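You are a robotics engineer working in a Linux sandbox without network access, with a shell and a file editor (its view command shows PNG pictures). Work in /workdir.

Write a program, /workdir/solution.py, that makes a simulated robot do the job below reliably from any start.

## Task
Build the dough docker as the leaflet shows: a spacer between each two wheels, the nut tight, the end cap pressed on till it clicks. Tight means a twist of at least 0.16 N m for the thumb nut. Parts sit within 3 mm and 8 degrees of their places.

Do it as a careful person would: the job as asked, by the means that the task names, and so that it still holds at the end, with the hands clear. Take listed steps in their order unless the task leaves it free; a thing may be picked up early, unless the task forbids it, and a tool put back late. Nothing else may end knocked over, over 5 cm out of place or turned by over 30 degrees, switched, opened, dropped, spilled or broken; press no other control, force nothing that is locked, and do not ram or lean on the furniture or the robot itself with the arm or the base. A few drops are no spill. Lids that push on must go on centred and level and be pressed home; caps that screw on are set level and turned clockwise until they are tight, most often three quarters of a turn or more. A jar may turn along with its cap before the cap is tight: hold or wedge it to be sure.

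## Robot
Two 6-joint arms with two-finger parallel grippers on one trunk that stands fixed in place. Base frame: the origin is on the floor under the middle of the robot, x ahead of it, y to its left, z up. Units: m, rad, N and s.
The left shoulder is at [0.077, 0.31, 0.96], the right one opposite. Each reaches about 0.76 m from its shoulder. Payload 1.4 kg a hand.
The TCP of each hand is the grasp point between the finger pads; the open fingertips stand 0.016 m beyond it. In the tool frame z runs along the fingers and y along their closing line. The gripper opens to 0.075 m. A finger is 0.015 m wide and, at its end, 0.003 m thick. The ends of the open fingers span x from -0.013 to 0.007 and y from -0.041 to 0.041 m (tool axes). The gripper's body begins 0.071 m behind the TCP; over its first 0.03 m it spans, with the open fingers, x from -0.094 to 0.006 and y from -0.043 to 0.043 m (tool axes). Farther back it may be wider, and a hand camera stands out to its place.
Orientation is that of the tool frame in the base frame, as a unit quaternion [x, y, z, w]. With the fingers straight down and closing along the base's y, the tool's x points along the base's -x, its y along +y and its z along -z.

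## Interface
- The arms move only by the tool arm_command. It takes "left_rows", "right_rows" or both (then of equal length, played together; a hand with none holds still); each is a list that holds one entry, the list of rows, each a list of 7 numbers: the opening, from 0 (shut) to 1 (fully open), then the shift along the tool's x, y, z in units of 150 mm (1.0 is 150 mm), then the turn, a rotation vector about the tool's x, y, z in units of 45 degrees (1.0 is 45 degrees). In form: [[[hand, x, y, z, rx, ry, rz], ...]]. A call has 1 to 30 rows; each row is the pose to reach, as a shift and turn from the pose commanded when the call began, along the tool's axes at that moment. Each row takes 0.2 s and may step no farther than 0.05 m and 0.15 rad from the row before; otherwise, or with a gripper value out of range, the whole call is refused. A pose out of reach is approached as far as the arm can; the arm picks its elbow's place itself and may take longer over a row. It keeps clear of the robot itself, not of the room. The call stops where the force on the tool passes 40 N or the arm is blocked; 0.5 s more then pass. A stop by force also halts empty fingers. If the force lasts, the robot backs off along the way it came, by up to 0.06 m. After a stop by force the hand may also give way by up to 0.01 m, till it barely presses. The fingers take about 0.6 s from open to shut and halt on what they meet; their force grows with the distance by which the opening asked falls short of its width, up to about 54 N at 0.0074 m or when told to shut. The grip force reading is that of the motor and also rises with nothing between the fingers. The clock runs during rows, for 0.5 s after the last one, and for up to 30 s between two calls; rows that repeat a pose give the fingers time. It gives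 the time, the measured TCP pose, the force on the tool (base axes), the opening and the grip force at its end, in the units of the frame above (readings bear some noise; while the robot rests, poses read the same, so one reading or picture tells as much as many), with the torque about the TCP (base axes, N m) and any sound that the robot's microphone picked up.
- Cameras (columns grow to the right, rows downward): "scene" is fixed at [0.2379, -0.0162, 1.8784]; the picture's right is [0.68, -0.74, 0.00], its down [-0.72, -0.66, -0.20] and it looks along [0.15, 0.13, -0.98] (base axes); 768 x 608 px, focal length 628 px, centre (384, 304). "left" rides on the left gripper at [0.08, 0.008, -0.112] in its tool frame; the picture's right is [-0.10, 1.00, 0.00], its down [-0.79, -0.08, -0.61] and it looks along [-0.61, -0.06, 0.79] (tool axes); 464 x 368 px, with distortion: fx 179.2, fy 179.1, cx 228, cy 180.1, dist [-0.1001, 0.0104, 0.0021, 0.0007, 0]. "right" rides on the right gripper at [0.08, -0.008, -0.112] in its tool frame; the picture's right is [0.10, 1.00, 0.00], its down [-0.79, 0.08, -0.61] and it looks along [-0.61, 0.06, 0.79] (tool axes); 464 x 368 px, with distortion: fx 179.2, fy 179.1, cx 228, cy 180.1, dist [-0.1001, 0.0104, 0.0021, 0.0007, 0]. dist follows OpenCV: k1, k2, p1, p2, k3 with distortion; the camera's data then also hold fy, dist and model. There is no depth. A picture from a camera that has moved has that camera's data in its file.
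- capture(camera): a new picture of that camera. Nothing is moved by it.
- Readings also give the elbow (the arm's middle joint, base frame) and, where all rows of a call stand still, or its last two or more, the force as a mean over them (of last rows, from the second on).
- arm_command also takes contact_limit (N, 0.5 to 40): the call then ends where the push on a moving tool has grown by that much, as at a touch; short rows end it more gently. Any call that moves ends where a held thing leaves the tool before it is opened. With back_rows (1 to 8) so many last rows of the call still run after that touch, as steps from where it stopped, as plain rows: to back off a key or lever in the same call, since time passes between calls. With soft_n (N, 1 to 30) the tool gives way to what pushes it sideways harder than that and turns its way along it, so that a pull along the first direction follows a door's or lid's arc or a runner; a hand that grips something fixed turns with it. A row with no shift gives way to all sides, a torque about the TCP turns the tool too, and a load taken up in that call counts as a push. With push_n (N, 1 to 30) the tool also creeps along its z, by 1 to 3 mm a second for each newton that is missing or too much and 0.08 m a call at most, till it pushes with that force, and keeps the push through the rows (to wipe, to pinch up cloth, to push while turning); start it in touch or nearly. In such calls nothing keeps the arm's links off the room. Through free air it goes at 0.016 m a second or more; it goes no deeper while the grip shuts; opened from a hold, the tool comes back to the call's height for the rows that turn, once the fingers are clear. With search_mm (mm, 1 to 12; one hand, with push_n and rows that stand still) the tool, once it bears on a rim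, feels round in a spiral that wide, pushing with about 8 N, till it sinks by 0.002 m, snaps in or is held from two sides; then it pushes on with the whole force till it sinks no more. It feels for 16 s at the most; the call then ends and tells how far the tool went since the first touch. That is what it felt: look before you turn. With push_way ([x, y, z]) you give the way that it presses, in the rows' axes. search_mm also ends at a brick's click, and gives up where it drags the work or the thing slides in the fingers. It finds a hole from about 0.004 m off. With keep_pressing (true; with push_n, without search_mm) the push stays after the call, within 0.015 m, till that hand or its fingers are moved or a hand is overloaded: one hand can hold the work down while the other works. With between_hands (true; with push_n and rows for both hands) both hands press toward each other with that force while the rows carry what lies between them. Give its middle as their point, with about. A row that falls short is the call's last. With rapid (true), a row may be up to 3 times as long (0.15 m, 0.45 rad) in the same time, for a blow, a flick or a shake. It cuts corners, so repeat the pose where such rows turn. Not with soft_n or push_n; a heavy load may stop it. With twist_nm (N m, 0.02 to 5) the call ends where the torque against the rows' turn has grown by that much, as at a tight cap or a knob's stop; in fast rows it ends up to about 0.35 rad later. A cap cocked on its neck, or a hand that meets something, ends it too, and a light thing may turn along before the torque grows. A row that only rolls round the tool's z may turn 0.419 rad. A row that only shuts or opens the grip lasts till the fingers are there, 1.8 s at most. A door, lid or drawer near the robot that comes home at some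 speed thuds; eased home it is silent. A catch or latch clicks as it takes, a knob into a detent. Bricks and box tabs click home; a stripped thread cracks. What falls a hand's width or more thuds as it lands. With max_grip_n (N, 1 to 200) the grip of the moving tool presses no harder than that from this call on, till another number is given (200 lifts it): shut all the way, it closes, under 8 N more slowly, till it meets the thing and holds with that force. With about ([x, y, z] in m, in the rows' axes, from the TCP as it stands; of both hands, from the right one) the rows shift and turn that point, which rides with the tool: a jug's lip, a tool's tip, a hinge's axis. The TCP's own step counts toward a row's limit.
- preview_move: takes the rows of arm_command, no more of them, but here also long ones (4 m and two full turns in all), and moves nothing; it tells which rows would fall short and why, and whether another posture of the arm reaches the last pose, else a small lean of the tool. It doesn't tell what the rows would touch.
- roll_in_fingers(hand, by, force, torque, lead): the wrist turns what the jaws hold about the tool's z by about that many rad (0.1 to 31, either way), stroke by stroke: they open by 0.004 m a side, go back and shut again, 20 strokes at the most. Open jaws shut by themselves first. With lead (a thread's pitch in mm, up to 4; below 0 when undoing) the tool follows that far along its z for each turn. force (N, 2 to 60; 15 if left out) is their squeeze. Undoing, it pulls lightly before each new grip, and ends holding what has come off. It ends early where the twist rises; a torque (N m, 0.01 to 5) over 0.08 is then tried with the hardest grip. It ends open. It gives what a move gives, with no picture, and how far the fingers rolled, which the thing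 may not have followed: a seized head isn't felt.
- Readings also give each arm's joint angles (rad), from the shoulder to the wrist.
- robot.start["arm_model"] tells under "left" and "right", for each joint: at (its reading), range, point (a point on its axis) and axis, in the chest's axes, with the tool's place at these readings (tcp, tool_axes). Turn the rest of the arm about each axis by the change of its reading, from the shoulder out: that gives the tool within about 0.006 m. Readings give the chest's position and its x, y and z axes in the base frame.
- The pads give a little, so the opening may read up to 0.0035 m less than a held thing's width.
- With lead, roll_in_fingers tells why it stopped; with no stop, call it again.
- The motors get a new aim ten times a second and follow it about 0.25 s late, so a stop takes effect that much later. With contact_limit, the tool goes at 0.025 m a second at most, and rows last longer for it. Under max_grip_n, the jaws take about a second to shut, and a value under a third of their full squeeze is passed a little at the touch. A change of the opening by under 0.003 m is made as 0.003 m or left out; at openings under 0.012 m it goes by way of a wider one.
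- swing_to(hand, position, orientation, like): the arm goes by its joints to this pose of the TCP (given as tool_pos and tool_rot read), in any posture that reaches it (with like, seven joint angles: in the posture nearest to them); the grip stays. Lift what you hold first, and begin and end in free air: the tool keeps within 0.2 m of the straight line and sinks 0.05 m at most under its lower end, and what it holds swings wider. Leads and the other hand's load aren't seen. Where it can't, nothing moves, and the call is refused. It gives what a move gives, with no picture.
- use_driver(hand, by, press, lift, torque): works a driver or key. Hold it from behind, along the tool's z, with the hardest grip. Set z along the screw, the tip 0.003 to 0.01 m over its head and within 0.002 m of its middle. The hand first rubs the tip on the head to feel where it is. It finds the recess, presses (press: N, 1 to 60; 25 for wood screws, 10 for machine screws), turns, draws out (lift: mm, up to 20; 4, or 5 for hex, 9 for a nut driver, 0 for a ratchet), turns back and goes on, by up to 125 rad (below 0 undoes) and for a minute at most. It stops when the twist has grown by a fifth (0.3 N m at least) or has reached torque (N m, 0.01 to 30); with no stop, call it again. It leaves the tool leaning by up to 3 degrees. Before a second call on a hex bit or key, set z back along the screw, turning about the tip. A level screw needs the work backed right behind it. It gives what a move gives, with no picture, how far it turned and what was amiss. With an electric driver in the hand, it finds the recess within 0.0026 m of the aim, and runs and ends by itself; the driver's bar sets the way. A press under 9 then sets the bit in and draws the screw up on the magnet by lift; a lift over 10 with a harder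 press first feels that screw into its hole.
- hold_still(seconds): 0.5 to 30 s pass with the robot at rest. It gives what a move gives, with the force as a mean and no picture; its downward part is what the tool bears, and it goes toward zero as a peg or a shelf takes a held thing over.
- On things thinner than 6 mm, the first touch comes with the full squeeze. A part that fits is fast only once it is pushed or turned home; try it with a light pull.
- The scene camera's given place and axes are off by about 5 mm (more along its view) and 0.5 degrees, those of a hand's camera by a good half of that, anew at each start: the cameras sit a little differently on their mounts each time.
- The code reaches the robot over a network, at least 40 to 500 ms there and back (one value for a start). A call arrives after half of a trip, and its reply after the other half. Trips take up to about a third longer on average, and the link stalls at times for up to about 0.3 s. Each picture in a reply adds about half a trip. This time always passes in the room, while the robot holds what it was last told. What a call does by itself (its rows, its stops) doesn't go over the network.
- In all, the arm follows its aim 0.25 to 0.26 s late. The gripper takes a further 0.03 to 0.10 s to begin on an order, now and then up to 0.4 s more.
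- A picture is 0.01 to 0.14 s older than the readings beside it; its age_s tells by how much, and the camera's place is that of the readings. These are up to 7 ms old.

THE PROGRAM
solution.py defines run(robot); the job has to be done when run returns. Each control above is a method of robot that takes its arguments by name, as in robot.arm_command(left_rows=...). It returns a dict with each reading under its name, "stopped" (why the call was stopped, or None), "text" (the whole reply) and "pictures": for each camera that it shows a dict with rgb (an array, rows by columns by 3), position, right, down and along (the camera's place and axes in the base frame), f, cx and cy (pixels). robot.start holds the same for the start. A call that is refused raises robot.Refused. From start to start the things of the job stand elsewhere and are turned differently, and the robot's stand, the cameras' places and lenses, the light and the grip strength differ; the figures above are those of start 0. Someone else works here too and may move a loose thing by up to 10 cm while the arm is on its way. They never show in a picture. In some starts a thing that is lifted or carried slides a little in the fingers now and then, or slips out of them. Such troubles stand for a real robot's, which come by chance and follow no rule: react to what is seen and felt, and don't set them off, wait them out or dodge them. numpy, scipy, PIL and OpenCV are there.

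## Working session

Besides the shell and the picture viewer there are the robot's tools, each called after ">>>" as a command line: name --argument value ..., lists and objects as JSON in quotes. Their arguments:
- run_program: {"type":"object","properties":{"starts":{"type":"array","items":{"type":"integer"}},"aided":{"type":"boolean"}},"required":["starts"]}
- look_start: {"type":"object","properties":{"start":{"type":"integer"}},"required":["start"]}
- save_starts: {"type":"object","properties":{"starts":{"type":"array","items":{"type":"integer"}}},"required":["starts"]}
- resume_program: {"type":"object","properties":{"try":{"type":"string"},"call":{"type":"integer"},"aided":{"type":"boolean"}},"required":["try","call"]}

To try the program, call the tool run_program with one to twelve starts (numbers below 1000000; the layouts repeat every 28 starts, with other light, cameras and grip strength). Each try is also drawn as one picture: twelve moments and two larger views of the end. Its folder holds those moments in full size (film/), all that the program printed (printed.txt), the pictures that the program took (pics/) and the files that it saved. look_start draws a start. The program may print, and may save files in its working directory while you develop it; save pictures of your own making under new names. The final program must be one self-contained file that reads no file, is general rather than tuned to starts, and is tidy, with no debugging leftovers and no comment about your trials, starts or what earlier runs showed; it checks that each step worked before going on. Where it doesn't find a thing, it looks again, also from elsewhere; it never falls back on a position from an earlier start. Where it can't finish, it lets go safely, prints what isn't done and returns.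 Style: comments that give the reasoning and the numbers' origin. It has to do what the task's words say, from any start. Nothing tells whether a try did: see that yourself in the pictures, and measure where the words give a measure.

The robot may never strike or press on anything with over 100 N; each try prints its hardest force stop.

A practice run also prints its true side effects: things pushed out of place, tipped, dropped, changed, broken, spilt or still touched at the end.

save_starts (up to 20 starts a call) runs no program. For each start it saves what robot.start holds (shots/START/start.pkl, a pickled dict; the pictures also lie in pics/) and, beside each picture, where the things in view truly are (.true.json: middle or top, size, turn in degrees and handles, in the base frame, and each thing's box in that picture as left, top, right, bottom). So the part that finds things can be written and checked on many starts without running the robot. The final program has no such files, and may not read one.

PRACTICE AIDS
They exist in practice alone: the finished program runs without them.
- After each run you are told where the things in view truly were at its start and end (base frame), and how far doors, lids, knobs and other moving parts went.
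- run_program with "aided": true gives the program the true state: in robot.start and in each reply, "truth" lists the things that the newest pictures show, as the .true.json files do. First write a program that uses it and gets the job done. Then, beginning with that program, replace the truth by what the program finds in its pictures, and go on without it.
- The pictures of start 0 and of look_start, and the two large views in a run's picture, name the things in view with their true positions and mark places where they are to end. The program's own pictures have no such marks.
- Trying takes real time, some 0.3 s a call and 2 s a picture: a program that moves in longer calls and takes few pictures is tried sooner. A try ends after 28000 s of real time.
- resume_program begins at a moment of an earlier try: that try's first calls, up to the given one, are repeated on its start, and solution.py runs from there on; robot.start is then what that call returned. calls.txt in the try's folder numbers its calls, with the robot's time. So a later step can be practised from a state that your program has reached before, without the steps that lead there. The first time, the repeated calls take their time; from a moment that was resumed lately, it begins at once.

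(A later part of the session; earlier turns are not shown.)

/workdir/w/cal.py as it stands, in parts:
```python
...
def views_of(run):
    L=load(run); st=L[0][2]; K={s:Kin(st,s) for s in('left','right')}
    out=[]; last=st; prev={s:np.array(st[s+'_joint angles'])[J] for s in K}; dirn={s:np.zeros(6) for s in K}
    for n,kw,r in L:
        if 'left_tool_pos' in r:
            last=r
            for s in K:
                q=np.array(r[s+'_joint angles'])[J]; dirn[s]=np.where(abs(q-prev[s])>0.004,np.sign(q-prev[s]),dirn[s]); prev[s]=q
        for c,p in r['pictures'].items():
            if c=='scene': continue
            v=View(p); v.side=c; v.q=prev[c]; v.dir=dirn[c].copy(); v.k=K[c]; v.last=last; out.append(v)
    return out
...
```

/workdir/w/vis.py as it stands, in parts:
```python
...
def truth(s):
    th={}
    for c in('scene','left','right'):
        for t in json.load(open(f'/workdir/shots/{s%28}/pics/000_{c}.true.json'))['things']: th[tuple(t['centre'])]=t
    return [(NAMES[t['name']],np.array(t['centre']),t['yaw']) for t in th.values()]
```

View /workdir/w/v.jpg

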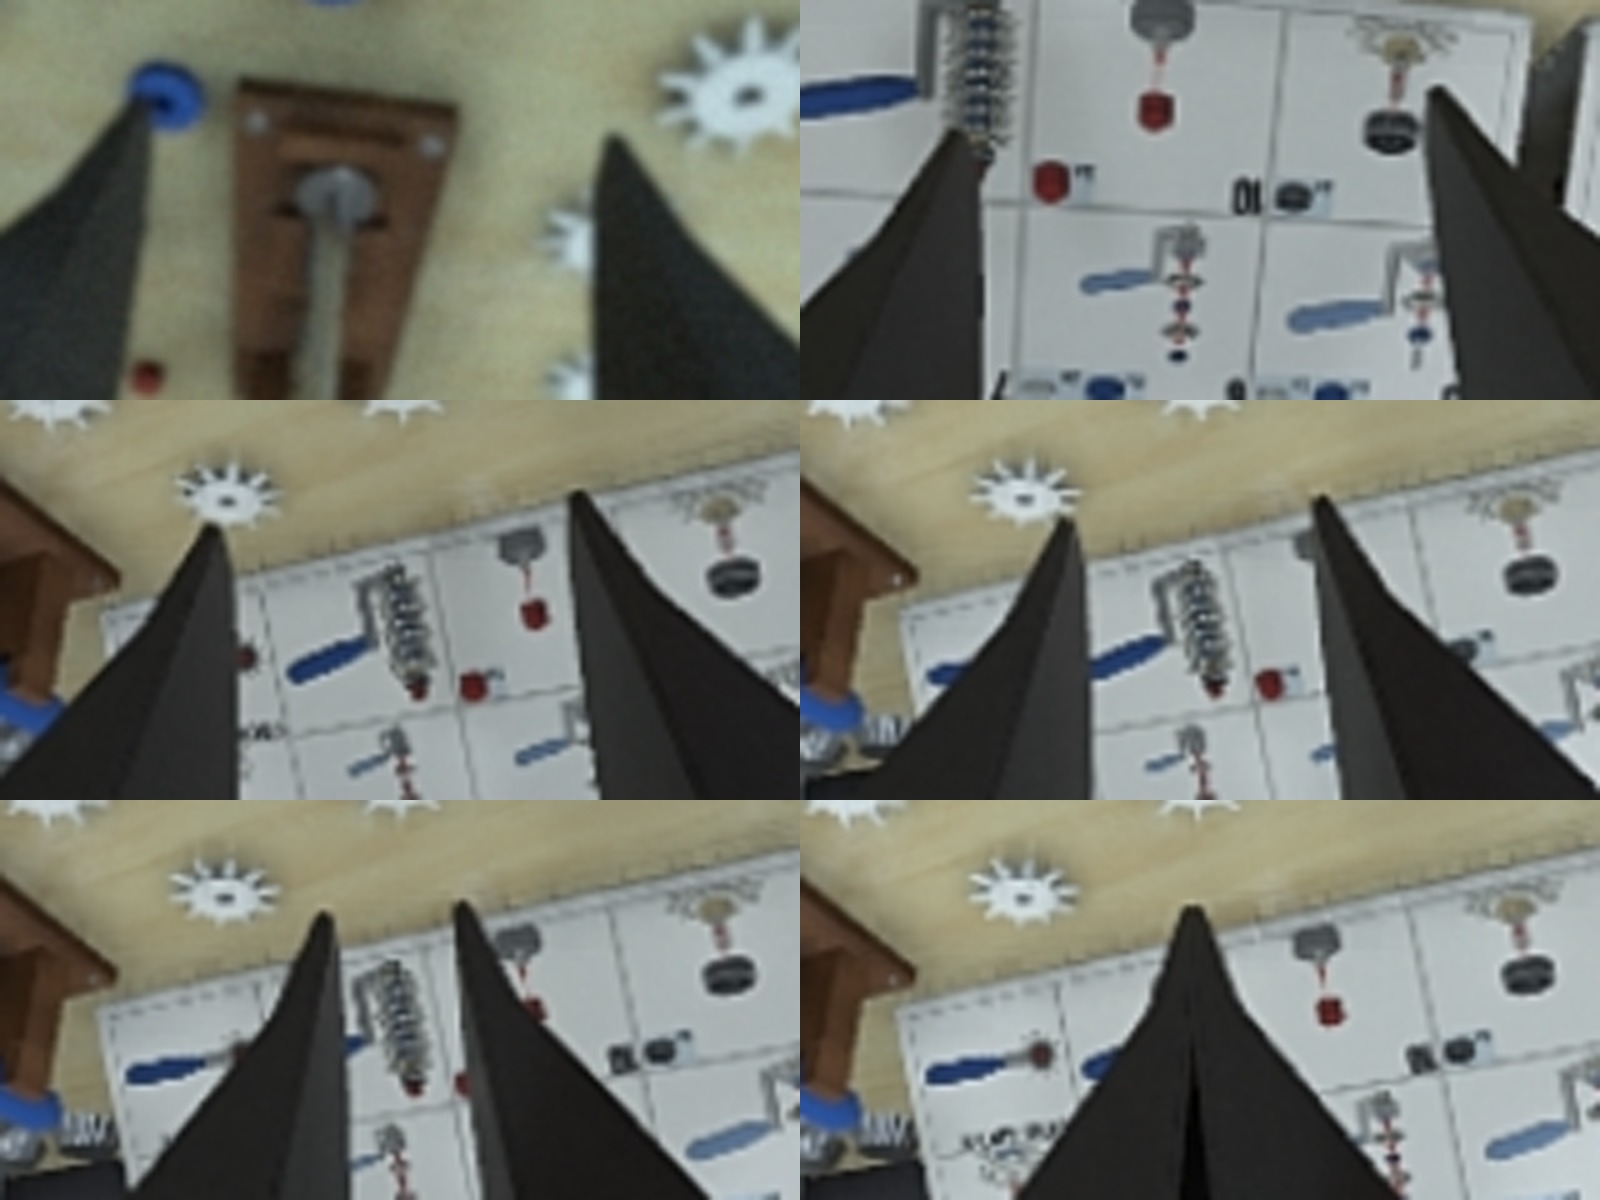

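```bash
mkdir -p /workdir/w/src; cd /workdir/w/src; cat > a_base.py <<'E'
"""Build the dough docker: stack its parts on the upright axle, tighten the nut, press on the cap.

The arms' readings are degrees off, while a bore leaves about a millimetre of play. So every picture goes into one
least-squares fit of the arms' errors, the cameras' mounts and the places of the parts, and the hands are then
commanded through the fitted errors.
"""
import cv2
import numpy as np
from scipy.spatial.transform import Rotation

# Lengths are in m. The sizes of the parts, the jig and the hand were measured in calibrated camera pictures.
TABLE = 0.740
SIZE = {'bush': (0.0095, 0.008), 'wheel': (0.0168, 0.009), 'spacer': (0.0125, 0.008),  # radius and height
        'nut': (0.015, 0.012), 'cap': (0.007, 0.012)}
BORE = 0.0046
PINS = 10
PIN_REACH = 0.029
STACK = ['bush'] + ['wheel', 'spacer'] * 6 + ['wheel', 'bush']  # the leaflet's order, from the bottom up
ORDER = STACK + ['nut', 'cap']

# The jig's frame has its origin on the axle and its x along the handle.
FOOT = 0.760
TIP = 0.912
HANDLE = (0.113, 0.825)  # x and z of the blue grip's middle
SCREWS = [(x, y, 0.751) for x in (-0.0205, 0.154) for y in (-0.028, 0.028)]

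OPEN = 0.075
UP = np.array([0.0, 0.0, 1.0])


class Unfinished(Exception):
    """A step that could not be done."""


# ---------------------------------------------------------------------------------------------------- geometry

def rot(vector):
    return cv2.Rodrigues(np.asarray(vector, float))[0]


def rotvec(R):
    return Rotation.from_matrix(R).as_rotvec()


def pose(p=(0, 0, 0), R=np.eye(3)):
    T = np.eye(4)
    T[:3, :3], T[:3, 3] = R, p
    return T


def inv(T):
    return pose(-T[:3, :3].T @ T[:3, 3], T[:3, :3].T)


def apply(T, points):
    return np.asarray(points) @ T[:3, :3].T + T[:3, 3]


def turn(vector, point):
    """The rotation by a rotation vector about a point."""
    R = rot(vector)
    return pose(point - R @ point, R)


def shifted(T, shift):
    return pose(shift) @ T


def aim(yaw, pitch):
    """A hand with a level closing line, whose fingers lean from straight down by pitch towards the heading yaw."""
    return rot([0, 0, yaw]) @ rot([0, -pitch, 0]) @ np.diag([-1.0, 1.0, -1.0])


def ring(radius, n=24):
    a = np.arange(n) * 2 * np.pi / n
    return np.c_[radius * np.cos(a), radius * np.sin(a), np.zeros(n)]


def ramp(x, zero, one):
    return np.clip((x - zero) / (one - zero), 0, 1)


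def outer_radius(kind):
    return PIN_REACH if kind == 'wheel' else SIZE[kind][0]


def part_solids(kind, yaw=0.0):
    """A part as convex point sets round its middle: a disc and, for a wheel, its conical pins."""
    radius, height = SIZE[kind]
    solids = [np.r_[ring(radius) + UP * height / 2, ring(radius) - UP * height / 2]]
    if kind == 'wheel':
        section = ring(1, 8)[:, [2, 0, 1]]
        pin = np.r_[section * 0.0033 + [radius - 0.001, 0, 0], section * 0.001 + [PIN_REACH, 0, 0]]
        solids += [pin @ rot([0, 0, yaw + 2 * np.pi * i / PINS]).T for i in range(PINS)]
    return solids


def finger_solids(sign, width):
    """One finger in the tool frame: its slim tip and its thick root. y counts outwards from the pad."""
    knee = [(0.005, 0, -0.017), (0.005, 0.0085, -0.017), (-0.04, 0, -0.017)]
    tip = [(x, y, 0.015) for x in (0.004, -0.006) for y in (0, 0.0018)]
    root = [(x, y, -0.055) for x in (0.005, -0.094) for y in (0, 0.026)]
    return [(np.array(end + knee) + [0, width / 2, 0]) * [1, sign, 1] for end in (tip, root)]


E
cat > b_vision.py <<'E'
# ------------------------------------------------------------------------------------------------------ vision

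class Lens:
    """Projection with OpenCV's distortion model, for a camera at the pose T."""

    def __init__(self, picture):
        self.h, self.w = picture['rgb'].shape[:2]
        self.K = np.array([[picture['f'], 0, picture['cx']],
                           [0, picture.get('fy', picture['f']), picture['cy']], [0, 0, 1.0]])
        self.dist = np.array(picture.get('dist', np.zeros(5)), float)

    def project(self, T, points):
        X = (np.asarray(points) - T[:3, 3]) @ T[:3, :3]
        z = np.maximum(X[..., 2], 1e-3)
        x, y = X[..., 0] / z, X[..., 1] / z
        k1, k2, p1, p2, k3 = self.dist
        r = np.minimum(x * x + y * y, 6)
        g = 1 + r * (k1 + r * (k2 + r * k3))
        u = x * g + 2 * p1 * x * y + p2 * (r + 2 * x * x)
        v = y * g + p1 * (r + 2 * y * y) + 2 * p2 * x * y
        return np.stack([self.K[0, 0] * u + self.K[0, 2], self.K[1, 1] * v + self.K[1, 2]], -1)

    def slopes(self, T, points):
        """Pixels of points, and their derivatives by the points' places."""
        uv = self.project(T, points[:, None] + np.r_[np.zeros((1, 3)), np.eye(3) * 1e-5])
        return uv[:, 0], (uv[:, 1:] - uv[:, :1]).transpose(0, 2, 1) / 1e-5

    def rays(self, T, uv):
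        uv = np.asarray(uv, float)
        flat = cv2.undistortPointsIter(uv.reshape(-1, 1, 2), self.K, self.dist, None, None,
                                       (cv2.TERM_CRITERIA_COUNT, 20, 0)).reshape(-1, 2)
        d = np.c_[flat, np.ones(len(flat))] @ T[:3, :3].T
        return (d / np.linalg.norm(d, axis=1)[:, None]).reshape(uv.shape[:-1] + (3,))


def fill(outlines, box):
    """How much of each pixel in a box (left, top, right, bottom) the hulls of some pixel sets cover."""
    fine = 4
    w, h = box[2] - box[0], box[3] - box[1]
    mask = np.zeros((h * fine, w * fine), 'u1')
    for uv in outlines:
        corners = np.round(((np.clip(uv, -2000, 2000) - box[:2] + 0.5) * fine - 0.5) * 16).astype('i4')
        cv2.fillConvexPoly(mask, cv2.convexHull(corners), 255, cv2.LINE_8, 4)
    return cv2.resize(mask, (w, h), interpolation=cv2.INTER_AREA).astype('f4') / 255


def blur(image, sigma):
    return cv2.GaussianBlur(image, (0, 0), sigma)


def sample(image, uv):
    flat = np.asarray(uv, 'f4').reshape(1, -1, 2)
    values = cv2.remap(image, flat, None, cv2.INTER_LINEAR)[0]
    return values.reshape(np.shape(uv)[:-1] + image.shape[2:])


def fit_outline(image, outlines, holes=(), hidden=None, window=None):
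    """Shift a drawn silhouette onto a picture of it. Gives the shift (pixels) and the correlation, or None.

    Swelling and blur are fitted too, so that neither a camera's sharpness nor the light moves the middle.
    """
    extent = np.vstack(outlines) if window is None else window
    shift = np.zeros(2)
    for _ in range(6):
        box = np.r_[np.maximum(np.floor(extent.min(0) + shift - 5), 0),
                    np.minimum(np.ceil(extent.max(0) + shift + 6), image.shape[::-1])].astype(int)
        if min(box[2:] - box[:2]) < 6:
            return None
        crop = np.s_[box[1]:box[3], box[0]:box[2]]
        sharp = fill([uv + shift for uv in outlines], box)
        model = blur(sharp, 1.1)
        use = (blur(sharp, 2.0) > 0.02) * (1 - np.minimum(1, 2 * blur(fill([uv + shift for uv in holes], box), 0.8)))
        if hidden is not None:
            use *= 1 - hidden[crop]
        use, seen = use.ravel(), image[crop].ravel()
        if use.sum() < 12:
            return None
        gy, gx = np.gradient(model)
        A = np.stack([model, -gx, -gy, np.hypot(gx, gy), cv2.Laplacian(model, -1)], -1).reshape(-1, 5)
        weight = use
        for _ in range(2):
            c = np.linalg.solve((A.T * weight) @ A + 1e-3 * np.eye(5), (A.T * weight) @ seen)
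            weight = use / (1 + ((seen - A @ c) / 0.25) ** 2)
        if c[0] < 0.2:
            return None
        step = np.clip(c[1:3] / c[0], -2, 2)
        shift = shift + step
        if np.abs(step).max() < 0.1:
            break
    cov = np.cov(model.ravel(), seen, aweights=use)
    return shift, cov[0, 1] / np.sqrt(cov[0, 0] * cov[1, 1] + 1e-12)


class View:
    """A picture, with a map for each kind of part that goes from 0 (not its colour) to 1 (its colour)."""

    def __init__(self, picture, T):
        self.rgb, self.lens, self.T = picture['rgb'], Lens(picture), T
        self.hidden = np.zeros(self.rgb.shape[:2], 'f4')
        # Logarithms of colour ratios, less those of the table's wood, are free of shadows and of the camera's cast.
        red, light, blue = np.log(blur(self.rgb.astype('f4'), 0.6) + 8).transpose(2, 0, 1)
        blue, red = blue - light, red - light
        grid = np.mgrid[0:self.lens.w:4, 0:self.lens.h:4].T
        ahead = np.linalg.norm(self.hit(grid, TABLE)[..., :2] - [0.48, 0.1], axis=-1) < 0.38
        b, r = blue[::4, ::4], red[::4, ::4]
        woody = ahead & (b > -0.4) & (b < -0.07) & (r > -0.12) & (r < 0.16) & (light[::4, ::4] > 4.6)
        b, r, b0, r0 = b[woody], r[woody], -0.19, 0.02
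        if len(b) > 20:
            b0 = np.sort(b)[int(0.3 * len(b))]
            for _ in range(4):
                near = abs(b - b0) < 0.05
                b0, r0 = np.median(b[near]), np.median(r[near])
        blue, red = blue - b0, red - r0
        wood = ((abs(blue) < 0.07) & (abs(red) < 0.06)).astype('f4')
        level = np.median(light[wood > 0]) if wood.any() else light.mean()
        wood *= light > level - 0.8
        lit, share = (cv2.blur(cv2.blur(a, (31, 31)), (31, 31)) for a in (light * wood, wood))
        light = light - (lit + 0.02 * level) / (share + 0.02)
        grey = ramp(abs(red + 0.06), 0.2, 0.13)
        self.wood, self.light, self.blue, self.red = wood, light, blue, red
        self.maps = {'spacer': ramp(blue, 0.05, 0.65) * ramp(red, -0.08, -0.16),
                     'bush': ramp(-blue, 0.04, 0.42) * ramp(red + 0.35 * blue, 0.16, 0.08),
                     'cap': ramp(red, 0.1, 0.75),
                     'wheel': ramp(blue, 0.025, 0.18) * ramp(blue, 0.45, 0.35) * ramp(light, -0.9, -0.55) * grey,
                     'nut': ramp(-light, 0.2, 0.95) * grey * ramp(blue, -0.1, 0.03),
                     'jig': ramp(red, 0.04, 0.2) * ramp(red, 0.6, 0.5) * ramp(light, 0.1, -0.1)}

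    def px(self, points):
        return self.lens.project(self.T, points)

    def hit(self, uv, z):
        """Where the rays of pixels meet the level plane at the height z."""
        d = self.lens.rays(self.T, uv)
        return self.T[:3, 3] + d * ((z - self.T[2, 3]) / np.minimum(d[..., 2], -1e-3))[..., None]

    def shows(self, points, margin=4):
        """Which points lie in the picture and are not behind the hand's own fingers."""
        uv = self.px(points)
        front = (np.asarray(points) - self.T[:3, 3]) @ self.T[:3, 2] > 0.02
        inside = ((uv > margin) & (uv < np.array([self.lens.w, self.lens.h]) - 1 - margin)).all(-1)
        return front & inside & (sample(self.hidden, uv) < 0.1)

    def hide(self, solids, T=np.eye(4)):
        mask = fill([self.px(apply(T, s)) for s in solids], np.array([0, 0, self.lens.w, self.lens.h]))
        self.hidden = np.maximum(self.hidden, cv2.dilate(mask, np.ones((5, 5))))

    def match(self, kind, T, yaw=0.0):
        """The pixel of the middle of a part that is expected at the pose T, and how well it fits."""
        hole = [] if kind == 'cap' else [self.px(apply(T, ring(BORE * 1.25) + UP * SIZE[kind][1] / 2))]
        found = fit_outline(self.maps[kind], [self.px(apply(T, s)) for s in part_solids(kind, yaw)], hole, self.hidden)
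        return (None, 0) if found is None else (self.px(T[:3, 3]) + found[0], found[1])

    def wheel_yaw(self, place):
        """The heading of a wheel's pins, from the tenth harmonic of rings through them, and its strength."""
        n = 8 * PINS
        values = sample(self.maps['wheel'], self.px(place + np.array([ring(r, n) for r in (0.021, 0.023, 0.025)])))
        wave = (values * np.exp(2j * np.pi * PINS * np.arange(n) / n)).mean()
        return np.angle(wave) / PINS, abs(wave)

    def loose_parts(self):
        """All parts that lie flat on the table, in full view: dicts of kind, pixel and yaw."""
        parts = []
        for kind, (_, height) in SIZE.items():
            z = TABLE + height / 2
            mask = (self.maps[kind] * (1 - self.hidden) > 0.55).astype('u1')
            for contour in cv2.findContours(mask, cv2.RETR_LIST, cv2.CHAIN_APPROX_NONE)[0]:
                m = cv2.moments(contour)
                if m['m00'] < 4 or cv2.contourArea(contour, True) > 0:  # specks, and the rims of holes
                    continue
                place = self.hit([m['m10'] / m['m00'], m['m01'] / m['m00']], z)
                sight = self.T[:3, 3] - place
                if sight[2] < 0.25 * np.linalg.norm(sight) or np.linalg.norm(place[:2] - [0.45, 0.1]) > 0.7:
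                    continue
                area = cv2.contourArea(cv2.convexHull(self.px(place + part_solids(kind)[0]).astype('f4')))
                if not 0.4 < (m['m00'] + len(contour) / 2) / area / (1.5 if kind == 'wheel' else 1) < 2:
                    continue
                yaw, pins = 0.0, 1.0
                for _ in range(2 if kind == 'wheel' else 1):
                    if kind == 'wheel':
                        yaw, pins = self.wheel_yaw(place)
                    uv, score = self.match(kind, pose(place), yaw)
                    if uv is None:
                        break
                    place = self.hit(uv, z)
                if score < 0.75 or pins < 0.035 or not self.shows(place + ring(outer_radius(kind), 12), 1).all():
                    continue
                # The leaflet's drawings have the parts' colours too, but no wood round them.
                if sample(self.wood, self.px(place + ring(outer_radius(kind) * 1.1 + 0.005, 32))).mean() > 0.3:
                    parts.append({'kind': kind, 'uv': uv, 'yaw': yaw, 'score': score})
        return parts

    def jig(self):
        """The jig's rough pose, from the long blue grip and the brown plate that reaches from it to the axle."""
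        best, found = 0.3, None
        count, labels, stats, _ = cv2.connectedComponentsWithStats((self.maps['spacer'] > 0.5).astype('u1'))
        plate = [(x, y, TABLE + 0.01) for x in np.linspace(-0.025, 0.155, 12) for y in (-0.026, 0.026)]
        for i in range(1, count):
            if stats[i, cv2.CC_STAT_AREA] < 60:
                continue
            points = self.hit(np.argwhere(labels == i)[:, ::-1], HANDLE[1])[:, :2]
            spread, axes = np.linalg.eigh(np.cov(points.T))
            if not 0.02 ** 2 < spread[1] < 0.04 ** 2:  # a 0.11 m rod spreads by 0.03 m
                continue
            for axis in (axes[:, 1], -axes[:, 1]):
                T = pose([*(points.mean(0) - HANDLE[0] * axis), 0], rot([0, 0, np.arctan2(axis[1], axis[0])]))
                brown = sample(self.maps['jig'], self.px(apply(T, plate))).mean()
                if brown > best:
                    best, found = brown, T
        return found

    def screw(self, place, reach):
        """The pixel of a bright screw head on the brown plate within reach (m) of a place, or None."""
        step = 0.0005
        n = int((reach + 0.008) / step)
        grid = np.mgrid[-n:n + 1, -n:n + 1].T * step
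        points = place + np.dstack([grid, np.zeros(grid.shape[:2])])
        uv = self.px(points)
        if not self.shows(place + ring(0.006, 8)).all():
            return None
        steel = sample(self.light, uv) - 2 * sample(self.red, uv)
        # A spot is brighter than the brightest side of a ring round it; the plate's edge is not.
        spot, around = blur(steel, 2), np.zeros((21, 21), 'u1')
        cv2.circle(around, (10, 10), 10, 1)
        rise = (spot - cv2.dilate(spot, around)) * (np.linalg.norm(grid, axis=-1) < reach)
        peak = np.unravel_index(rise.argmax(), rise.shape)
        if rise[peak] < 0.15:
            return None
        near = np.linalg.norm(grid - grid[peak], axis=-1) < 0.0045
        weight = np.maximum(spot - spot[peak] + 0.8 * rise[peak], 0) * near
        return self.px((points * weight[..., None]).sum((0, 1)) / weight.sum())

    def fingertip(self, tool, sign, width):
        """The pixel of a fingertip, if it stands out cleanly against a bright ground, and its tool frame place."""
        tip = np.array([0.004, sign * (width / 2 + 0.001), 0.015])
        uv = self.px(apply(tool, tip))
        outline = self.px(apply(tool, finger_solids(sign, width)[0]))
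        grey = self.rgb.astype('f4').mean(2)
        ground = np.median(sample(grey, uv + [[-9, -3], [-6, -7], [0, -9], [6, -7], [9, -3]]))
        if ground < 100:
            return None
        found = fit_outline(1 - grey / ground, [outline], window=uv + [[-6, 0], [6, 10]])
        return (tip, uv + found[0]) if found and found[1] > 0.97 else None


E
cat > c_model.py <<'E'
# ------------------------------------------------------------------------------------------------- calibration

class Chain:
    """An arm's six joints as robot.start describes them."""
    JOINTS = [0, 1, 3, 4, 5, 6]  # the third reading belongs to no joint

    def __init__(self, model, chest):
        self.rest, self.limits, points, axes = (np.array(model[key])[self.JOINTS]
                                                for key in ('at', 'range', 'point', 'axis'))
        self.points, self.axes = points + chest, axes / np.linalg.norm(axes, axis=1)[:, None]
        self.tool = pose(model['tcp'] + chest, Rotation.from_matrix(np.transpose(model['tool_axes'])).as_matrix())

    def forward(self, q):
        """The tool's pose, and each joint's axis and a point on it."""
        T, axes, points = np.eye(4), [], []
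        for axis, point, angle in zip(self.axes, self.points, q - self.rest):
            axes.append(T[:3, :3] @ axis)
            points.append(apply(T, point))
            T = T @ turn(axis * angle, point)
        return T @ self.tool, np.array(axes), np.array(points)

    def inverse(self, goal, q=None):
        """Joint angles for a tool pose, elbow up, and their least distance from a limit (below 0: out of reach)."""
        if q is None:
            q = np.array([np.arctan2(*(goal[:2, 3] - self.points[0, :2])[::-1]), 0.7, 1.3, 0.6, 1.57, 0.0])
        for _ in range(25):
            T, axes, points = self.forward(q)
            error = np.r_[goal[:3, 3] - T[:3, 3], 0.3 * rotvec(goal[:3, :3] @ T[:3, :3].T)]
            if np.linalg.norm(error) < 2e-5:
                return q, min((q - self.limits[:, 0]).min(), (self.limits[:, 1] - q).min())
            J = np.c_[np.cross(axes, T[:3, 3] - points), 0.3 * axes].T
            step = np.linalg.solve(J.T @ J + 1e-5 * np.eye(6), J.T @ error)
            q = q + step * min(1, 0.5 / np.abs(step).max())
        return q, -1.0


class Posture:
    """What an arm's errors depend on: its joints' axes, the weight that each carries and the way each last went."""

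    def __init__(self, chain, q, ways):
        tool, self.axes, self.points = chain.forward(q)
        p = self.points
        # Rough masses (kg) and their middles, from the upper arm out; the fitted sag takes up their scale.
        links = [(1.2, (p[1] + p[2]) / 2), (0.9, (p[2] + p[3]) / 2), (0.4, p[4]), (0.4, p[5]),
                 (0.7, p[5] + 0.07 * tool[:3, 2])]
        load = [np.cross(sum(m * (c - p[j]) for m, c in links[max(j - 1, 0):]), -9.81 * UP) @ self.axes[j]
                for j in range(6)]
        self.causes = np.hstack([np.eye(6), np.diag(load), np.diag(ways)])


class Fit:
    """Unknowns with priors, fitted to the pixels of points in all pictures so far."""
    SHAKE = np.array([0.0002] * 3 + [0.001] * 3)  # what each hand picture's pose keeps for itself (m, rad)

    def __init__(self):
        self.x, self.prior, self.spread = np.zeros(0), np.zeros(0), np.zeros(0)
        self.cov = np.zeros((0, 0))
        self.shots = []

    def unknowns(self, mean, spread):
        """Add unknowns; gives their indices."""
        n, spread = len(self.x), np.asarray(spread, float)
        self.x, self.prior, self.spread = np.r_[self.x, mean], np.r_[self.prior, mean], np.r_[self.spread, spread]
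        cov = np.diag(self.spread ** 2)
        cov[:n, :n] = self.cov
        self.cov = cov
        return np.arange(n, len(self.x))

    def predict(self, shot, marks):
        """The pixels of marks in a shot, and their derivatives by the unknowns and by the shot's own shake."""
        T, by_camera = shot.camera.place(self.x, shot)
        T = pose(T[:3, 3] + shot.shake[:3], rot(shot.shake[3:]) @ T[:3, :3])
        marks = np.array(marks)
        points = self.x[marks]
        uv, by_point = shot.lens.slopes(T, points)
        by_pose = np.concatenate([-by_point, np.cross(by_point, (points - T[:3, 3])[:, None])], 2)
        J = np.zeros((len(marks), 2, len(self.x)))
        J[:, :, shot.camera.index] = by_pose @ by_camera
        for i, mark in enumerate(marks):
            J[i][:, mark] += by_point[i]
        return uv, J, by_pose * shot.loose

    def solve(self, rounds=2):
        """Gauss-Newton steps, with each shot's shake eliminated and with little weight on stray pixels."""
        for _ in range(rounds):
            H, g = np.diag(self.spread ** -2.0), (self.prior - self.x) / self.spread ** 2
            back = []
            for shot in self.shots:
                if not shot.seen:
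                    continue
                marks, pixels, sharpness = zip(*shot.seen)
                uv, J, S = self.predict(shot, marks)
                W = np.array(sharpness)
                r = np.einsum('nij,nj->ni', W, pixels - uv)
                trust = 1 / np.sqrt(1 + (r ** 2).sum(1) / 9) if shot.settled else np.ones(len(r))
                W = W * trust[:, None, None]
                r, J, S = (r * trust[:, None]).ravel(), (W @ J).reshape(r.size, -1), (W @ S).reshape(-1, 6)
                own = np.linalg.inv(S.T @ S + np.diag(self.SHAKE ** -2.0))
                pull, link = S.T @ r - shot.shake / self.SHAKE ** 2, S.T @ J
                H += J.T @ J - link.T @ own @ link
                g += J.T @ r - link.T @ own @ pull
                back.append((shot, own, pull, link))
            self.cov = np.linalg.inv(H * np.outer(self.spread, self.spread)) * np.outer(self.spread, self.spread)
            step = self.cov @ g
            self.x = self.x + step
            for shot, own, pull, link in back:
                shot.shake, shot.settled = shot.shake + own @ (pull - link @ step), True

    def pair(self, shot, marks, kinds, parts):
        """Tell which of the parts found in a shot is which mark: {part's number: mark's number}.

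        At first the camera's pose is too unsure to pair by distance. So each possible pair is tried as a start, and
        the others follow, the surest first, each narrowing down where the rest can be.
        """
        if not marks or not parts:
            return {}
        uv, J, S = self.predict(shot, marks)
        J, S = J.reshape(2 * len(marks), -1), S.reshape(-1, 6) * self.SHAKE
        start = 2 * J @ self.cov @ J.T + 2 * S @ S.T + np.eye(len(J))
        pixels = np.array([p['uv'] for p in parts])
        alike = np.array([[p['kind'] == kind for kind in kinds] for p in parts])
        each = np.arange(len(marks))

        def gains(mean, cov, free):
            block = cov.reshape(len(marks), 2, len(marks), 2)[each, :, each]
            d = pixels[:, None] - mean
            far = np.einsum('pmi,mij,pmj->pm', d, np.linalg.inv(block), d)
            # The log odds against a part that has come to lie there by chance, one in some 10^5 pixels.
            return np.where(free & (far < 16), 10 - far / 2 - np.log(np.linalg.det(block)) / 2, -np.inf)

        best, best_pairs = 0, {}
        first = gains(uv, start, alike)
        for seed in map(tuple, np.argwhere(np.isfinite(first))):
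            if best_pairs.get(seed[0]) == seed[1]:
                continue
            mean, cov, free, gain, (p, m), total, pairs = uv, start, alike.copy(), first, seed, 0, {}
            while gain[p, m] > 0:
                total, pairs[p], free[p], free[:, m] = total + gain[p, m], m, False, False
                rows = np.s_[2 * m:2 * m + 2]
                K = cov[:, rows] @ np.linalg.inv(cov[rows, rows])
                mean, cov = mean + (K @ (pixels[p] - mean[m])).reshape(-1, 2), cov - K @ cov[rows]
                cov[rows, rows] += np.eye(2)
                gain = gains(mean, cov, free)
                p, m = np.unravel_index(gain.argmax(), gain.shape)
            if total > best:
                best, best_pairs = total, pairs
        return best_pairs


class Shot:
    """What the fit keeps of a picture. seen lists (a point's unknowns, its pixel, the pixel's 2 x 2 weight)."""

    def __init__(self, camera, lens, read, posture=None):
        self.camera, self.lens, self.read, self.posture = camera, lens, read, posture
        self.loose = posture is not None
        self.shake, self.seen, self.settled = np.zeros(6), [], False

    def place(self, x):
        T = self.camera.place(x, self)[0]
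        return pose(T[:3, 3] + self.shake[:3], rot(self.shake[3:]) @ T[:3, :3])


class Mount:
    """A camera that sits a little off its given pose: a shift and a turn in its own axes."""

    def __init__(self, fit, shift, angle):
        self.index = fit.unknowns(np.zeros(6), [shift] * 3 + [angle] * 3)

    def place(self, x, shot):
        """The camera's pose, and the derivatives of its shift and turn by the unknowns."""
        e = x[self.index]
        return shot.read @ pose(e[:3], rot(e[3:])), np.kron(np.eye(2), shot.read[:3, :3])


class ArmErrors:
    """How an arm differs from its readings: each joint's offset, sag and backlash, and the seat of its base."""

    def __init__(self, fit):
        # The spreads follow the robot's description: some degrees in all, most of it in the wrist.
        joints = [0.02, 0.02, 0.02, 0.05, 0.05, 0.05] + [0.003, 0.003, 0.003, 0.01, 0.01, 0.01] + [0.003] * 6
        self.own = fit.unknowns(np.zeros(24), joints + [0.008] * 3 + [0.01] * 3)
        self.mount = Mount(fit, 0.002, 0.005)
        self.index = np.r_[self.own, self.mount.index]

    def drift(self, x, posture):
        """The motion that takes the hand from where it is read to where it is, and the true axes and points."""
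        e, base = x[self.own], posture.points[0]
        D, axes, points = shifted(turn(e[21:], base), e[18:21]), [], []
        for axis, point, angle in zip(posture.axes, posture.points, posture.causes @ e[:18]):
            axes.append(D[:3, :3] @ axis)
            points.append(apply(D, point))
            D = D @ turn(axis * angle, point)
        return D, np.array(axes), np.array(points)

    def place(self, x, shot):
        D, axes, points = self.drift(x, shot.posture)
        T = D @ self.mount.place(x, shot)[0]
        by_joint = np.c_[np.cross(axes, T[:3, 3] - points), axes].T
        by_base = np.eye(6)
        by_base[:3, 3:] = np.cross(np.eye(3), T[:3, 3] - points[0]).T
        return T, np.hstack([by_joint @ shot.posture.causes, by_base, np.kron(np.eye(2), T[:3, :3])])


E
cd ..; cat > mk.sh <<'E'
#!/bin/bash
cat /workdir/w/src/[a-z]_*.py > /workdir/w/sol.py
E
chmod +x mk.sh; ./mk.sh
cat > t13.py <<'E'
from sol import *
import pickle
np.set_printoptions(precision=2,suppress=True,linewidth=200)
MOUNT={'left':pose([0.0803,0.008,-0.1116],rot([-0.4955,-0.5475,1.602])),'right':pose([0.0797,-0.008,-0.1116],rot([-0.533,-0.4828,1.4165]))}
def cam(p): return pose(p['position'],Rotation.from_matrix(np.c_[p['right'],p['down'],p['along']]).as_matrix())
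res={}; ms={'left':[],'right':[]}
for s in range(28):
    d=pickle.load(open(f'../shots/{s}/start.pkl','rb'))
    for side in ms:
        p=d['pictures'][side]; T=cam(p); v=View(p,T); tool=T@inv(MOUNT[side])
        ms[side].append(inv(pose(d[side+'_tool_pos'],Rotation.from_quat(d[side+'_tool_rot']).as_matrix()))@T)
        for sg in (-1,1):
            f=v.fingertip(tool,sg,0.075)
            if f: res.setdefault((side,sg),[]).append(f[1]-v.px(apply(tool,f[0])))
for k,r in res.items(): r=np.array(r); print(k,len(r),r.mean(0),r.std(0))
np.set_printoptions(precision=5)
for k,m in ms.items(): m=np.array(m); print(k,m[:,:3,3].mean(0),Rotation.from_matrix(m[:,:3,:3]).mean().as_rotvec())
E
python3 t13.py
```

```text
('left', -1) 6 [-0.51 -2.26] [1.62 2.34]
('left', 1) 12 [ 0.54 -1.04] [1.58 1.89]
('right', -1) 4 [-1.63 -2.74] [2.12 2.92]
('right', 1) 1 [-0.03 -6.22] [0. 0.]
left [ 0.08019  0.00788 -0.11159] [-0.49586 -0.54725  1.60172]
right [ 0.07992 -0.00771 -0.11158] [-0.53324 -0.48364  1.41576]
```

```bash
cd /workdir/w/src; python3 - <<'E'
import re
s=open('c_model.py').read()
s=s.replace('''    SHAKE = np.array([0.0002] * 3 + [0.001] * 3)  # what each hand picture's pose keeps for itself (m, rad)
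''','')
s=s.replace('''        T = pose(T[:3, 3] + shot.shake[:3], rot(shot.shake[3:]) @ T[:3, :3])
        marks''','''        T = shot.shaken(T)
        marks''')
s=s.replace("return uv, J, by_pose * shot.loose","return uv, J, by_pose @ shot.play")
s=s.replace('''own = np.linalg.inv(S.T @ S + np.diag(self.SHAKE ** -2.0))
                pull, link = S.T @ r - shot.shake / self.SHAKE ** 2, S.T @ J''','''own = np.linalg.inv(S.T @ S + np.eye(6))
                pull, link = S.T @ r - shot.shake, S.T @ J''')
s=s.replace("S.reshape(-1, 6) * self.SHAKE","S.reshape(-1, 6)")
a=s.index('class Shot:'); b=s.index('class Mount:')
s=s[:a]+'''class Shot:
    """What the fit keeps of a picture. seen lists (a point's unknowns, its pixel, the pixel's 2 x 2 weight)."""

    def __init__(self, camera, lens, read, posture=None):
        self.camera, self.lens, self.read, self.posture = camera, lens, read, posture
        self.shake, self.seen, self.settled = np.zeros(6), [], False
        # The joints' play leaves each hand picture a small error of its own: play @ shake, with shake of spread 1.
        self.play = np.zeros((6, 6))
        if posture is not None:
            by_joint = np.c_[np.cross(posture.axes, read[:3, 3] - posture.points), posture.axes].T
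            by_joint = by_joint * [0.001, 0.0003, 0.0003, 0.0008, 0.0012, 0.0012]
            self.play = np.linalg.cholesky(by_joint @ by_joint.T + np.diag([0.0001] * 3 + [0.0005] * 3) ** 2)

    def shaken(self, T):
        e = self.play @ self.shake
        return pose(T[:3, 3] + e[:3], rot(e[3:]) @ T[:3, :3])

    def place(self, x):
        return self.shaken(self.camera.place(x, self)[0])


'''+s[b:]
open('c_model.py','w').write(s)
s=open('b_vision.py').read()
s=s.replace('''                if score < 0.75 or pins < 0.035 or not self.shows(place + ring(outer_radius(kind), 12), 1).all():
                    continue
''','''                shown = self.shows(place + ring(outer_radius(kind), 12), 1).mean()
                if score < 0.75 or pins < 0.035 or shown < 0.55:
                    continue
''').replace("'yaw': yaw, 'score': score}","'yaw': yaw, 'clean': shown == 1 and score > 0.88}").replace('''lie flat on the table, in full view: dicts of kind, pixel and yaw.''','''lie flat on the table: dicts of kind, pixel, yaw and whether it is seen cleanly.''')
s=s.replace("sign * (width / 2 + 0.001), 0.015]","sign * (width / 2 + 0.001), FINGER_END]")
open('b_vision.py','w').write(s)
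s=open('a_base.py').read()
s=s.replace("tip = [(x, y, 0.015)","tip = [(x, y, FINGER_END)").replace("OPEN = 0.075\n","OPEN = 0.075\nFINGER_END = 0.016\n")
open('a_base.py','w').write(s)
E
cat > d_arm.py <<'E'
# -------------------------------------------------------------------------------------------------------- arms

def between(A, B, share):
    """The pose that lies a share of the way from A to B."""
    R = A[:3, :3] @ rot(share * rotvec(A[:3, :3].T @ B[:3, :3]))
    return pose(A[:3, 3] + share * (B[:3, 3] - A[:3, 3]), R)


def steps(A, B, stride):
    """Poses from A (left out) to B, no farther apart than a stride (m) or 0.13 rad (a row allows 0.15)."""
    n = int(np.ceil(max(np.linalg.norm(B[:3, 3] - A[:3, 3]) / stride,
                        np.linalg.norm(rotvec(A[:3, :3].T @ B[:3, :3])) / 0.13, 1e-9)))
    return [between(A, B, (i + 1) / n) for i in range(n)]


def camera_pose(picture):
    axes = np.c_[picture['right'], picture['down'], picture['along']]
    return pose(picture['position'], Rotation.from_matrix(axes).as_matrix())


class Arm:
    """One arm. Poses are true ones, except where a name says that they are as read or as commanded."""
    CAMERA = {'left': pose([0.0802, 0.0079, -0.1116], rot([-0.4959, -0.5473, 1.6017])),  # in the tool frame
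              'right': pose([0.0799, -0.0077, -0.1116], rot([-0.5332, -0.4836, 1.4158]))}

    def __init__(self, robot, side, fit):
        self.robot, self.side, self.fit, self.camera = robot, side, fit, self.CAMERA[side]
        self.chain = Chain(robot.start['arm_model'][side], np.round(robot.start['chest position'], 3))
        self.errors = ArmErrors(fit)
        self.base = self.chain.points[0, :2]
        self.q, self.ways, self.opening, self.shot = self.chain.rest, np.zeros(6), OPEN, None
        self.note(robot.start)
        self.commanded = self.read

    def note(self, reply):
        side = self.side
        q = np.array(reply[side + '_joint angles'])[Chain.JOINTS]
        self.ways = np.clip(self.ways + (q - self.q) / 0.003, -1, 1)
        self.q, self.width, self.reply = q, reply[side + '_grip_width'], reply
        self.read = pose(reply[side + '_tool_pos'], Rotation.from_quat(reply[side + '_tool_rot']).as_matrix())
        self.force, self.torque = np.array(reply[side + '_force']), np.array(reply[side + '_wrist_torque'])
        self.shot = None

    def posture(self):
        return Posture(self.chain, self.q, self.ways)

    def tool(self):
        """Where the hand is: by its picture, if it has taken one here, as that pose is the finest reading."""
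        if self.shot is None:
            return self.errors.drift(self.fit.x, self.posture())[0] @ self.read
        return self.shot.place(self.fit.x) @ inv(self.mounted())

    def mounted(self):
        """The camera's true pose in the tool frame."""
        e = self.fit.x[self.errors.mount.index]
        return self.camera @ pose(e[:3], rot(e[3:]))

    def solve(self, goal):
        """The reading at which the hand is at a pose, the joint angles there and their distance from a limit."""
        read, q = goal, None
        for _ in range(3):
            q, slack = self.chain.inverse(read, q)
            read = inv(self.errors.drift(self.fit.x, Posture(self.chain, q, np.zeros(6)))[0]) @ goal
        return read, q, slack

    def play(self, commands, openings=None, **options):
        """Send poses as rows, one each, and tell why the arm stopped, if it did."""
        openings = [self.opening] * len(commands) if openings is None else openings
        for i in range(0, len(commands), 30):
            rows = []
            for T, opening in zip(commands[i:i + 30], openings[i:i + 30]):
                step = inv(self.commanded) @ T
                rows.append([float(v) for v in (np.clip(opening / OPEN, 0, 1), *step[:3, 3] / 0.15,
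                                                *rotvec(step[:3, :3]) / (np.pi / 4))])
            reply = self.robot.arm_command(**{self.side + '_rows': [rows]}, **options)
            self.note(reply)
            self.commanded, self.opening = (self.read if reply['stopped'] else T), opening
            if reply['stopped']:
                return reply['stopped']
        return None

    def path(self, goals, stride):
        commands = [self.commanded]
        for goal in goals:
            commands += steps(commands[-1], self.solve(goal)[0], stride)
        return commands[1:]

    def move(self, *goals, stride=0.03, settle=False, **options):
        """Go through some poses in straight lines."""
        commands = self.path(goals, stride)
        if settle:
            commands += self.shiver(commands[-1])
        stopped = self.play(commands, **options)
        if settle:
            self.ways = np.zeros(6)
        return stopped

    def shiver(self, command, size=0.005, n=10):
        """A dying level zigzag. Friction holds each joint up to 0.01 rad short of its aim; this shakes it free."""
        out = np.r_[command[:2, 3] - self.base, 0]
        way = (rot(UP * 0.6) @ out / np.linalg.norm(out) + 0.6 * UP) * size
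        return [shifted(command, way * (-1) ** i * (1 - i / (n - 1))) for i in range(n)]

    def grip(self, opening, **options):
        self.opening = opening
        return self.play([self.commanded] * 3, **options)

    def solids(self, tool=None):
        """The hand as convex point sets, for what it hides in a picture."""
        tool = self.tool() if tool is None else tool
        body = [(x, y, z) for x in (0.008, -0.094) for y in (-0.06, 0.06) for z in (-0.052, -0.1)]
        fingers = finger_solids(-1, self.width) + finger_solids(1, self.width)
        return [apply(tool, s) for s in fingers + [body]]


E
cat > e_bench.py <<'E'
# --------------------------------------------------------------------------------------------- the work bench

def box(x0, x1, y0, y1, z0, z1):
    return np.array([(x, y, z) for x in (x0, x1) for y in (y0, y1) for z in (z0, z1)])


class Part:
    def __init__(self, fit, kind, place, yaw):
        self.fit, self.kind, self.yaw, self.sightings = fit, kind, yaw, 0
        self.mark = fit.unknowns([*place[:2], TABLE + SIZE[kind][1] / 2], [0.05, 0.05, 0.0001])

    @property
    def place(self):
        return self.fit.x[self.mark]


class Bench:
    """What is known of the table, the jig and the arms, and the looking that keeps it up to date."""

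    def __init__(self, robot):
        self.robot, self.fit = robot, Fit()
        self.arms = {side: Arm(robot, side, self.fit) for side in ('left', 'right')}
        self.overhead = Mount(self.fit, 0.006, 0.01)
        self.parts, self.screws, self.jig = [], [], None
        self.stacked = []
        self.overhead_marks = set()

    def stack_top(self):
        return FOOT + sum(SIZE[kind][1] for kind in self.stacked)

    def jig_solids(self):
        solids = [box(0.035, 0.058, -0.008, 0.008, TABLE, 0.834), box(0.055, 0.17, -0.014, 0.014, 0.81, 0.84),
                  box(0.105, 0.162, -0.022, 0.022, TABLE, 0.825),
                  np.r_[ring(0.004) + UP * FOOT, ring(0.004) + UP * TIP]]
        if self.stacked:
            radius = max(map(outer_radius, self.stacked))
            solids.append(np.r_[ring(radius) + UP * FOOT, ring(radius) + UP * self.stack_top()])
        return [apply(self.jig, s) for s in solids]

    def weight(self, view, place, pixels=0.2):
        """A pixel's weight: the matching's own scatter, and 0.15 mm for what the models leave out."""
        scale = view.lens.K[0, 0] / np.linalg.norm(place - view.T[:3, 3])
        return np.eye(2) / np.hypot(pixels, 0.00015 * scale)

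    def look(self, arm=None, picture=None):
        """Take a picture with a hand's camera or the overhead one, and fit it in."""
        name = arm.side if arm else 'scene'
        picture = picture or self.robot.capture(camera=name)['pictures'][name]
        if arm:
            shot = arm.shot = Shot(arm.errors, Lens(picture), camera_pose(picture), arm.posture())
        else:
            shot = Shot(self.overhead, Lens(picture), camera_pose(picture))
        self.fit.shots.append(shot)
        view = View(picture, shot.place(self.fit.x))
        for _ in range(3):
            self.mask(view, arm)
            found = view.loose_parts()
            shot.seen, shot.settled = [], False
            self.fit.solve(0 if not _ else 1)
            pairs = self.fit.pair(shot, [p.mark for p in self.parts], [p.kind for p in self.parts], found)
            for i, k in pairs.items():
                part = self.parts[k]
                shot.seen.append((part.mark, found[i]['uv'],
                                  self.weight(view, part.place, 0.2 if found[i]['clean'] else 0.8)))
            before, view.T = view.T, self.fit.solve() or shot.place(self.fit.x)
            if np.linalg.norm(rotvec(before[:3, :3].T @ view.T[:3, :3])) < 0.01:
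                break
        self.mask(view, arm)
        self.update_parts(view, shot, found, pairs)
        self.update_jig(view, shot)
        if arm:
            self.fit_mount(view, arm)
        self.fit.solve(1)
        view.T = shot.place(self.fit.x)
        return view

    def mask(self, view, arm):
        view.hidden[:] = 0
        if arm:
            view.hide(arm.solids(view.T @ inv(arm.mounted())))
        if self.jig is not None:
            view.hide(self.jig_solids())

    def update_parts(self, view, shot, found, pairs):
        """Parts that are gone from their places are struck off, and those in new places are added."""
        kept = set()
        for i, k in list(pairs.items()):
            part = self.parts[k]
            off = np.linalg.norm(view.px(part.place) - found[i]['uv'])
            if found[i]['clean'] and off * self.weight(view, part.place)[0, 0] > 5:
                shot.seen = [s for s in shot.seen if s[0] is not part.mark]
                del pairs[i]
                continue
            kept.add(k)
            if found[i]['clean']:
                part.yaw, part.sightings = found[i]['yaw'], part.sightings + 1
        fresh = [(f, view.hit(f['uv'], TABLE + SIZE[f['kind']][1] / 2)) for i, f in enumerate(found) if i not in pairs]
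        parts = []
        for k, part in enumerate(self.parts):
            spots = part.place + ring(SIZE[part.kind][0] * 0.7, 8)
            bare = view.shows(spots).all() and sample(view.wood, view.px(spots)).mean() > 0.8
            taken = any(f['clean'] and np.linalg.norm(place - part.place) < 0.012 for f, place in fresh)
            if k in kept or not (bare or taken):
                parts.append(part)
        for f, place in fresh:
            if all(np.linalg.norm(place - part.place) > 0.012 for part in parts):
                part = Part(self.fit, f['kind'], place, f['yaw'])
                part.sightings = int(f['clean'])
                shot.seen.append((part.mark, f['uv'], self.weight(view, place, 0.2 if f['clean'] else 0.8)))
                parts.append(part)
        self.parts = parts

    def update_jig(self, view, shot):
        """The four screws of the jig's plate stay in sight when the loose parts are gone."""
        if self.jig is None:
            self.jig = view.jig()
            if self.jig is None:
                return
            self.screws = [None] * len(SCREWS)
        for i, place in enumerate(apply(self.jig, SCREWS)):
            mark = self.screws[i]
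            uv = view.screw(place, 0.01) if mark is None else view.screw(self.fit.x[mark], 0.003)
            if uv is not None:
                if mark is None:
                    mark = self.screws[i] = self.fit.unknowns(view.hit(uv, place[2]), [0.02, 0.02, 0.001])
                shot.seen.append((mark, uv, self.weight(view, place, 0.25)))
        known = [i for i, mark in enumerate(self.screws) if mark is not None]
        if len(known) >= 3:
            given, seen = np.array(SCREWS)[known] @ [1, 1j, 0], self.fit.x[[self.screws[i] for i in known]] @ [1, 1j, 0]
            yaw = np.angle(np.vdot(given - given.mean(), seen - seen.mean()))
            origin = seen.mean() - given.mean() * np.exp(1j * yaw)
            self.jig = pose([origin.real, origin.imag, 0], rot(UP * yaw))

    def fit_mount(self, view, arm):
        """The fingertips show how the camera sits on its hand."""
        done = [s for s in self.fit.shots if s.camera is arm.errors.mount]
        if len(done) >= 6 or arm.opening < OPEN or arm.width < OPEN - 0.001:
            return
        shot = Shot(arm.errors.mount, view.lens, arm.camera)
        for sign in (-1, 1):
            found = view.fingertip(view.T @ inv(arm.mounted()), sign, OPEN)
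            if found:
                if (arm.side, sign) not in self.fingertips:
                    self.fingertips[arm.side, sign] = self.fit.unknowns(found[0], [0.0002] * 3)
                shot.seen.append((self.fingertips[arm.side, sign], found[1], np.eye(2) / 0.3))
        if shot.seen:
            self.fit.shots.append(shot)


E
sed -i 's/        self.overhead_marks = set()/        self.fingertips = {}/' e_bench.py
cd ..; ./mk.sh
cat > dev.py <<'E'
import sys; sys.path.insert(0,'/workdir/w')
import pickle, time, json
import sol
from sol import *
from lib import Log, load
from vis import sheet, truth
np.set_printoptions(precision=2,suppress=True,linewidth=200)
def report(b,start=None):
    x=b.fit.x; sd=np.sqrt(np.diag(b.fit.cov))
    for a in b.arms.values():
        e=x[a.errors.index]
        print(a.side,'off',np.degrees(e[:6]),'sag',np.degrees(e[6:12]),'dir',np.degrees(e[12:18]),'bt',e[18:21]*1000,'br',np.degrees(e[21:24]),'mt',e[24:27]*1000,'mr',np.degrees(e[27:30]))
    print('parts',{k:sum(p.kind==k for p in b.parts) for k in SIZE},'unknowns',len(x))
    if b.jig is not None: print('jig',b.jig[:2,3]*1000,np.degrees(rotvec(b.jig[:3,:3])[2]),[None if m is None else apply(inv(b.jig),x[m])*1000 for m in b.screws])
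    if start is not None:
        T=truth(start); d=[min((t[1]-p.place for t in T if t[0]==p.kind),key=np.linalg.norm) for p in b.parts if p.kind!='cap']
        d=np.array(d)*1000; print('truth-est mean',d.mean(0),'sd',d.std(0))
def resid(b,shot):
    if not shot.seen: return '-'
    m,px,W=zip(*shot.seen); uv,_,_=b.fit.predict(shot,m); r=np.linalg.norm(px-uv,axis=1)
    return 'n %d med %.2f max %.2f shake %.1f'%(len(r),np.median(r),r.max(),np.linalg.norm(shot.shake))
class Fake:
    def __init__(s,start): s.start=start
E
cat > t14.py <<'E'
from dev import *
run=sys.argv[1]; L=load(run); b=Bench(Fake(L[0][2]))
b.look(None,L[0][2]['pictures']['scene']); report(b)
for n,kw,r in L[1:]:
    if 'left_tool_pos' in r:
        for a in b.arms.values():
            a.note(r)
            a.opening=a.width+0.0005
    for c,p in r['pictures'].items():
        t=time.time(); a=b.arms.get(c); b.look(a,p); print(c,len(b.parts),resid(b,a.shot),'%.2fs'%(time.time()-t),sum(m is not None for m in b.screws))
report(b,int(run.split('start')[1]))
print([resid(b,s) for s in b.fit.shots if s.posture is None])
E
python3 t14.py ../runs/004_start1
```

```text
left off [0. 0. 0. 0. 0. 0.] sag [0. 0. 0. 0. 0. 0.] dir [0. 0. 0. 0. 0. 0.] bt [0. 0. 0.] br [0. 0. 0.] mt [0. 0. 0.] mr [0. 0. 0.]
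right off [0. 0. 0. 0. 0. 0.] sag [0. 0. 0. 0. 0. 0.] dir [0. 0. 0. 0. 0. 0.] bt [0. 0. 0.] br [0. 0. 0.] mt [0. 0. 0.] mr [0. 0. 0.]
parts {'bush': 2, 'wheel': 7, 'spacer': 6, 'nut': 1, 'cap': 1} unknowns 126
jig [ 424.4  -104.98] 0.6671407640138391 [array([-20.6 , -28.43, 751.  ]), array([-20.23,  28.4 , 751.  ]), None, array([153.83,  28.03, 751.  ])]
right 17 n 13 med 0.07 max 0.47 shake 0.0 0.42s 3
right 17 n 13 med 0.08 max 0.20 shake 0.2 0.23s 3
right 17 n 8 med 0.05 max 0.12 shake 0.4 0.17s 3
right 17 n 8 med 0.12 max 0.26 shake 0.8 0.18s 3
right 17 n 7 med 0.13 max 0.43 shake 0.9 0.18s 3
right 17 n 10 med 0.15 max 0.59 shake 0.5 0.10s 3
right 17 n 15 med 0.05 max 0.35 shake 0.7 0.12s 3
right 17 n 4 med 0.09 max 0.12 shake 0.9 0.09s 3
right 17 - 0.07s 3
right 17 n 8 med 0.10 max 0.43 shake 0.8 0.10s 3
right 17 n 9 med 0.16 max 0.56 shake 0.8 0.13s 3
right 17 n 9 med 0.16 max 0.59 shake 0.6 0.13s 3
right 17 n 10 med 0.18 max 0.81 shake 1.3 0.13s 3
right 17 n 11 med 0.11 max 0.25 shake 0.8 0.12s 3
right 17 n 9 med 0.15 max 0.41 shake 0.7 0.11s 3
right 17 n 12 med 0.10 max 0.33 shake 0.4 0.11s 3
right 17 n 12 med 0.05 max 0.11 shake 1.4 0.14s 3
left 17 n 16 med 0.10 max 0.28 shake 0.0 0.26s 3
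left 17 n 16 med 0.11 max 0.63 shake 0.6 0.12s 3
left 17 n 14 med 0.16 max 2.35 shake 0.6 0.13s 3
left 17 n 4 med 0.09 max 0.13 shake 0.3 0.11s 3
left 17 n 3 med 0.06 max 0.07 shake 0.3 0.10s 3
left 17 n 9 med 0.16 max 0.64 shake 1.4 0.14s 3
left 17 n 9 med 0.11 max 0.40 shake 0.6 0.13s 3
left 17 n 15 med 0.12 max 0.56 shake 0.5 0.16s 3Traceback (most recent call last):
  File "/workdir/w/t14.py", line 10, in <module>
    t=time.time(); a=b.arms.get(c); b.look(a,p); print(c,len(b.parts),resid(b,a.shot),'%.2fs'%(time.time()-t),sum(m is not None for m in b.screws))
                                                                              ^^^^^^
AttributeError: 'NoneType' object has no attribute 'shot'
```

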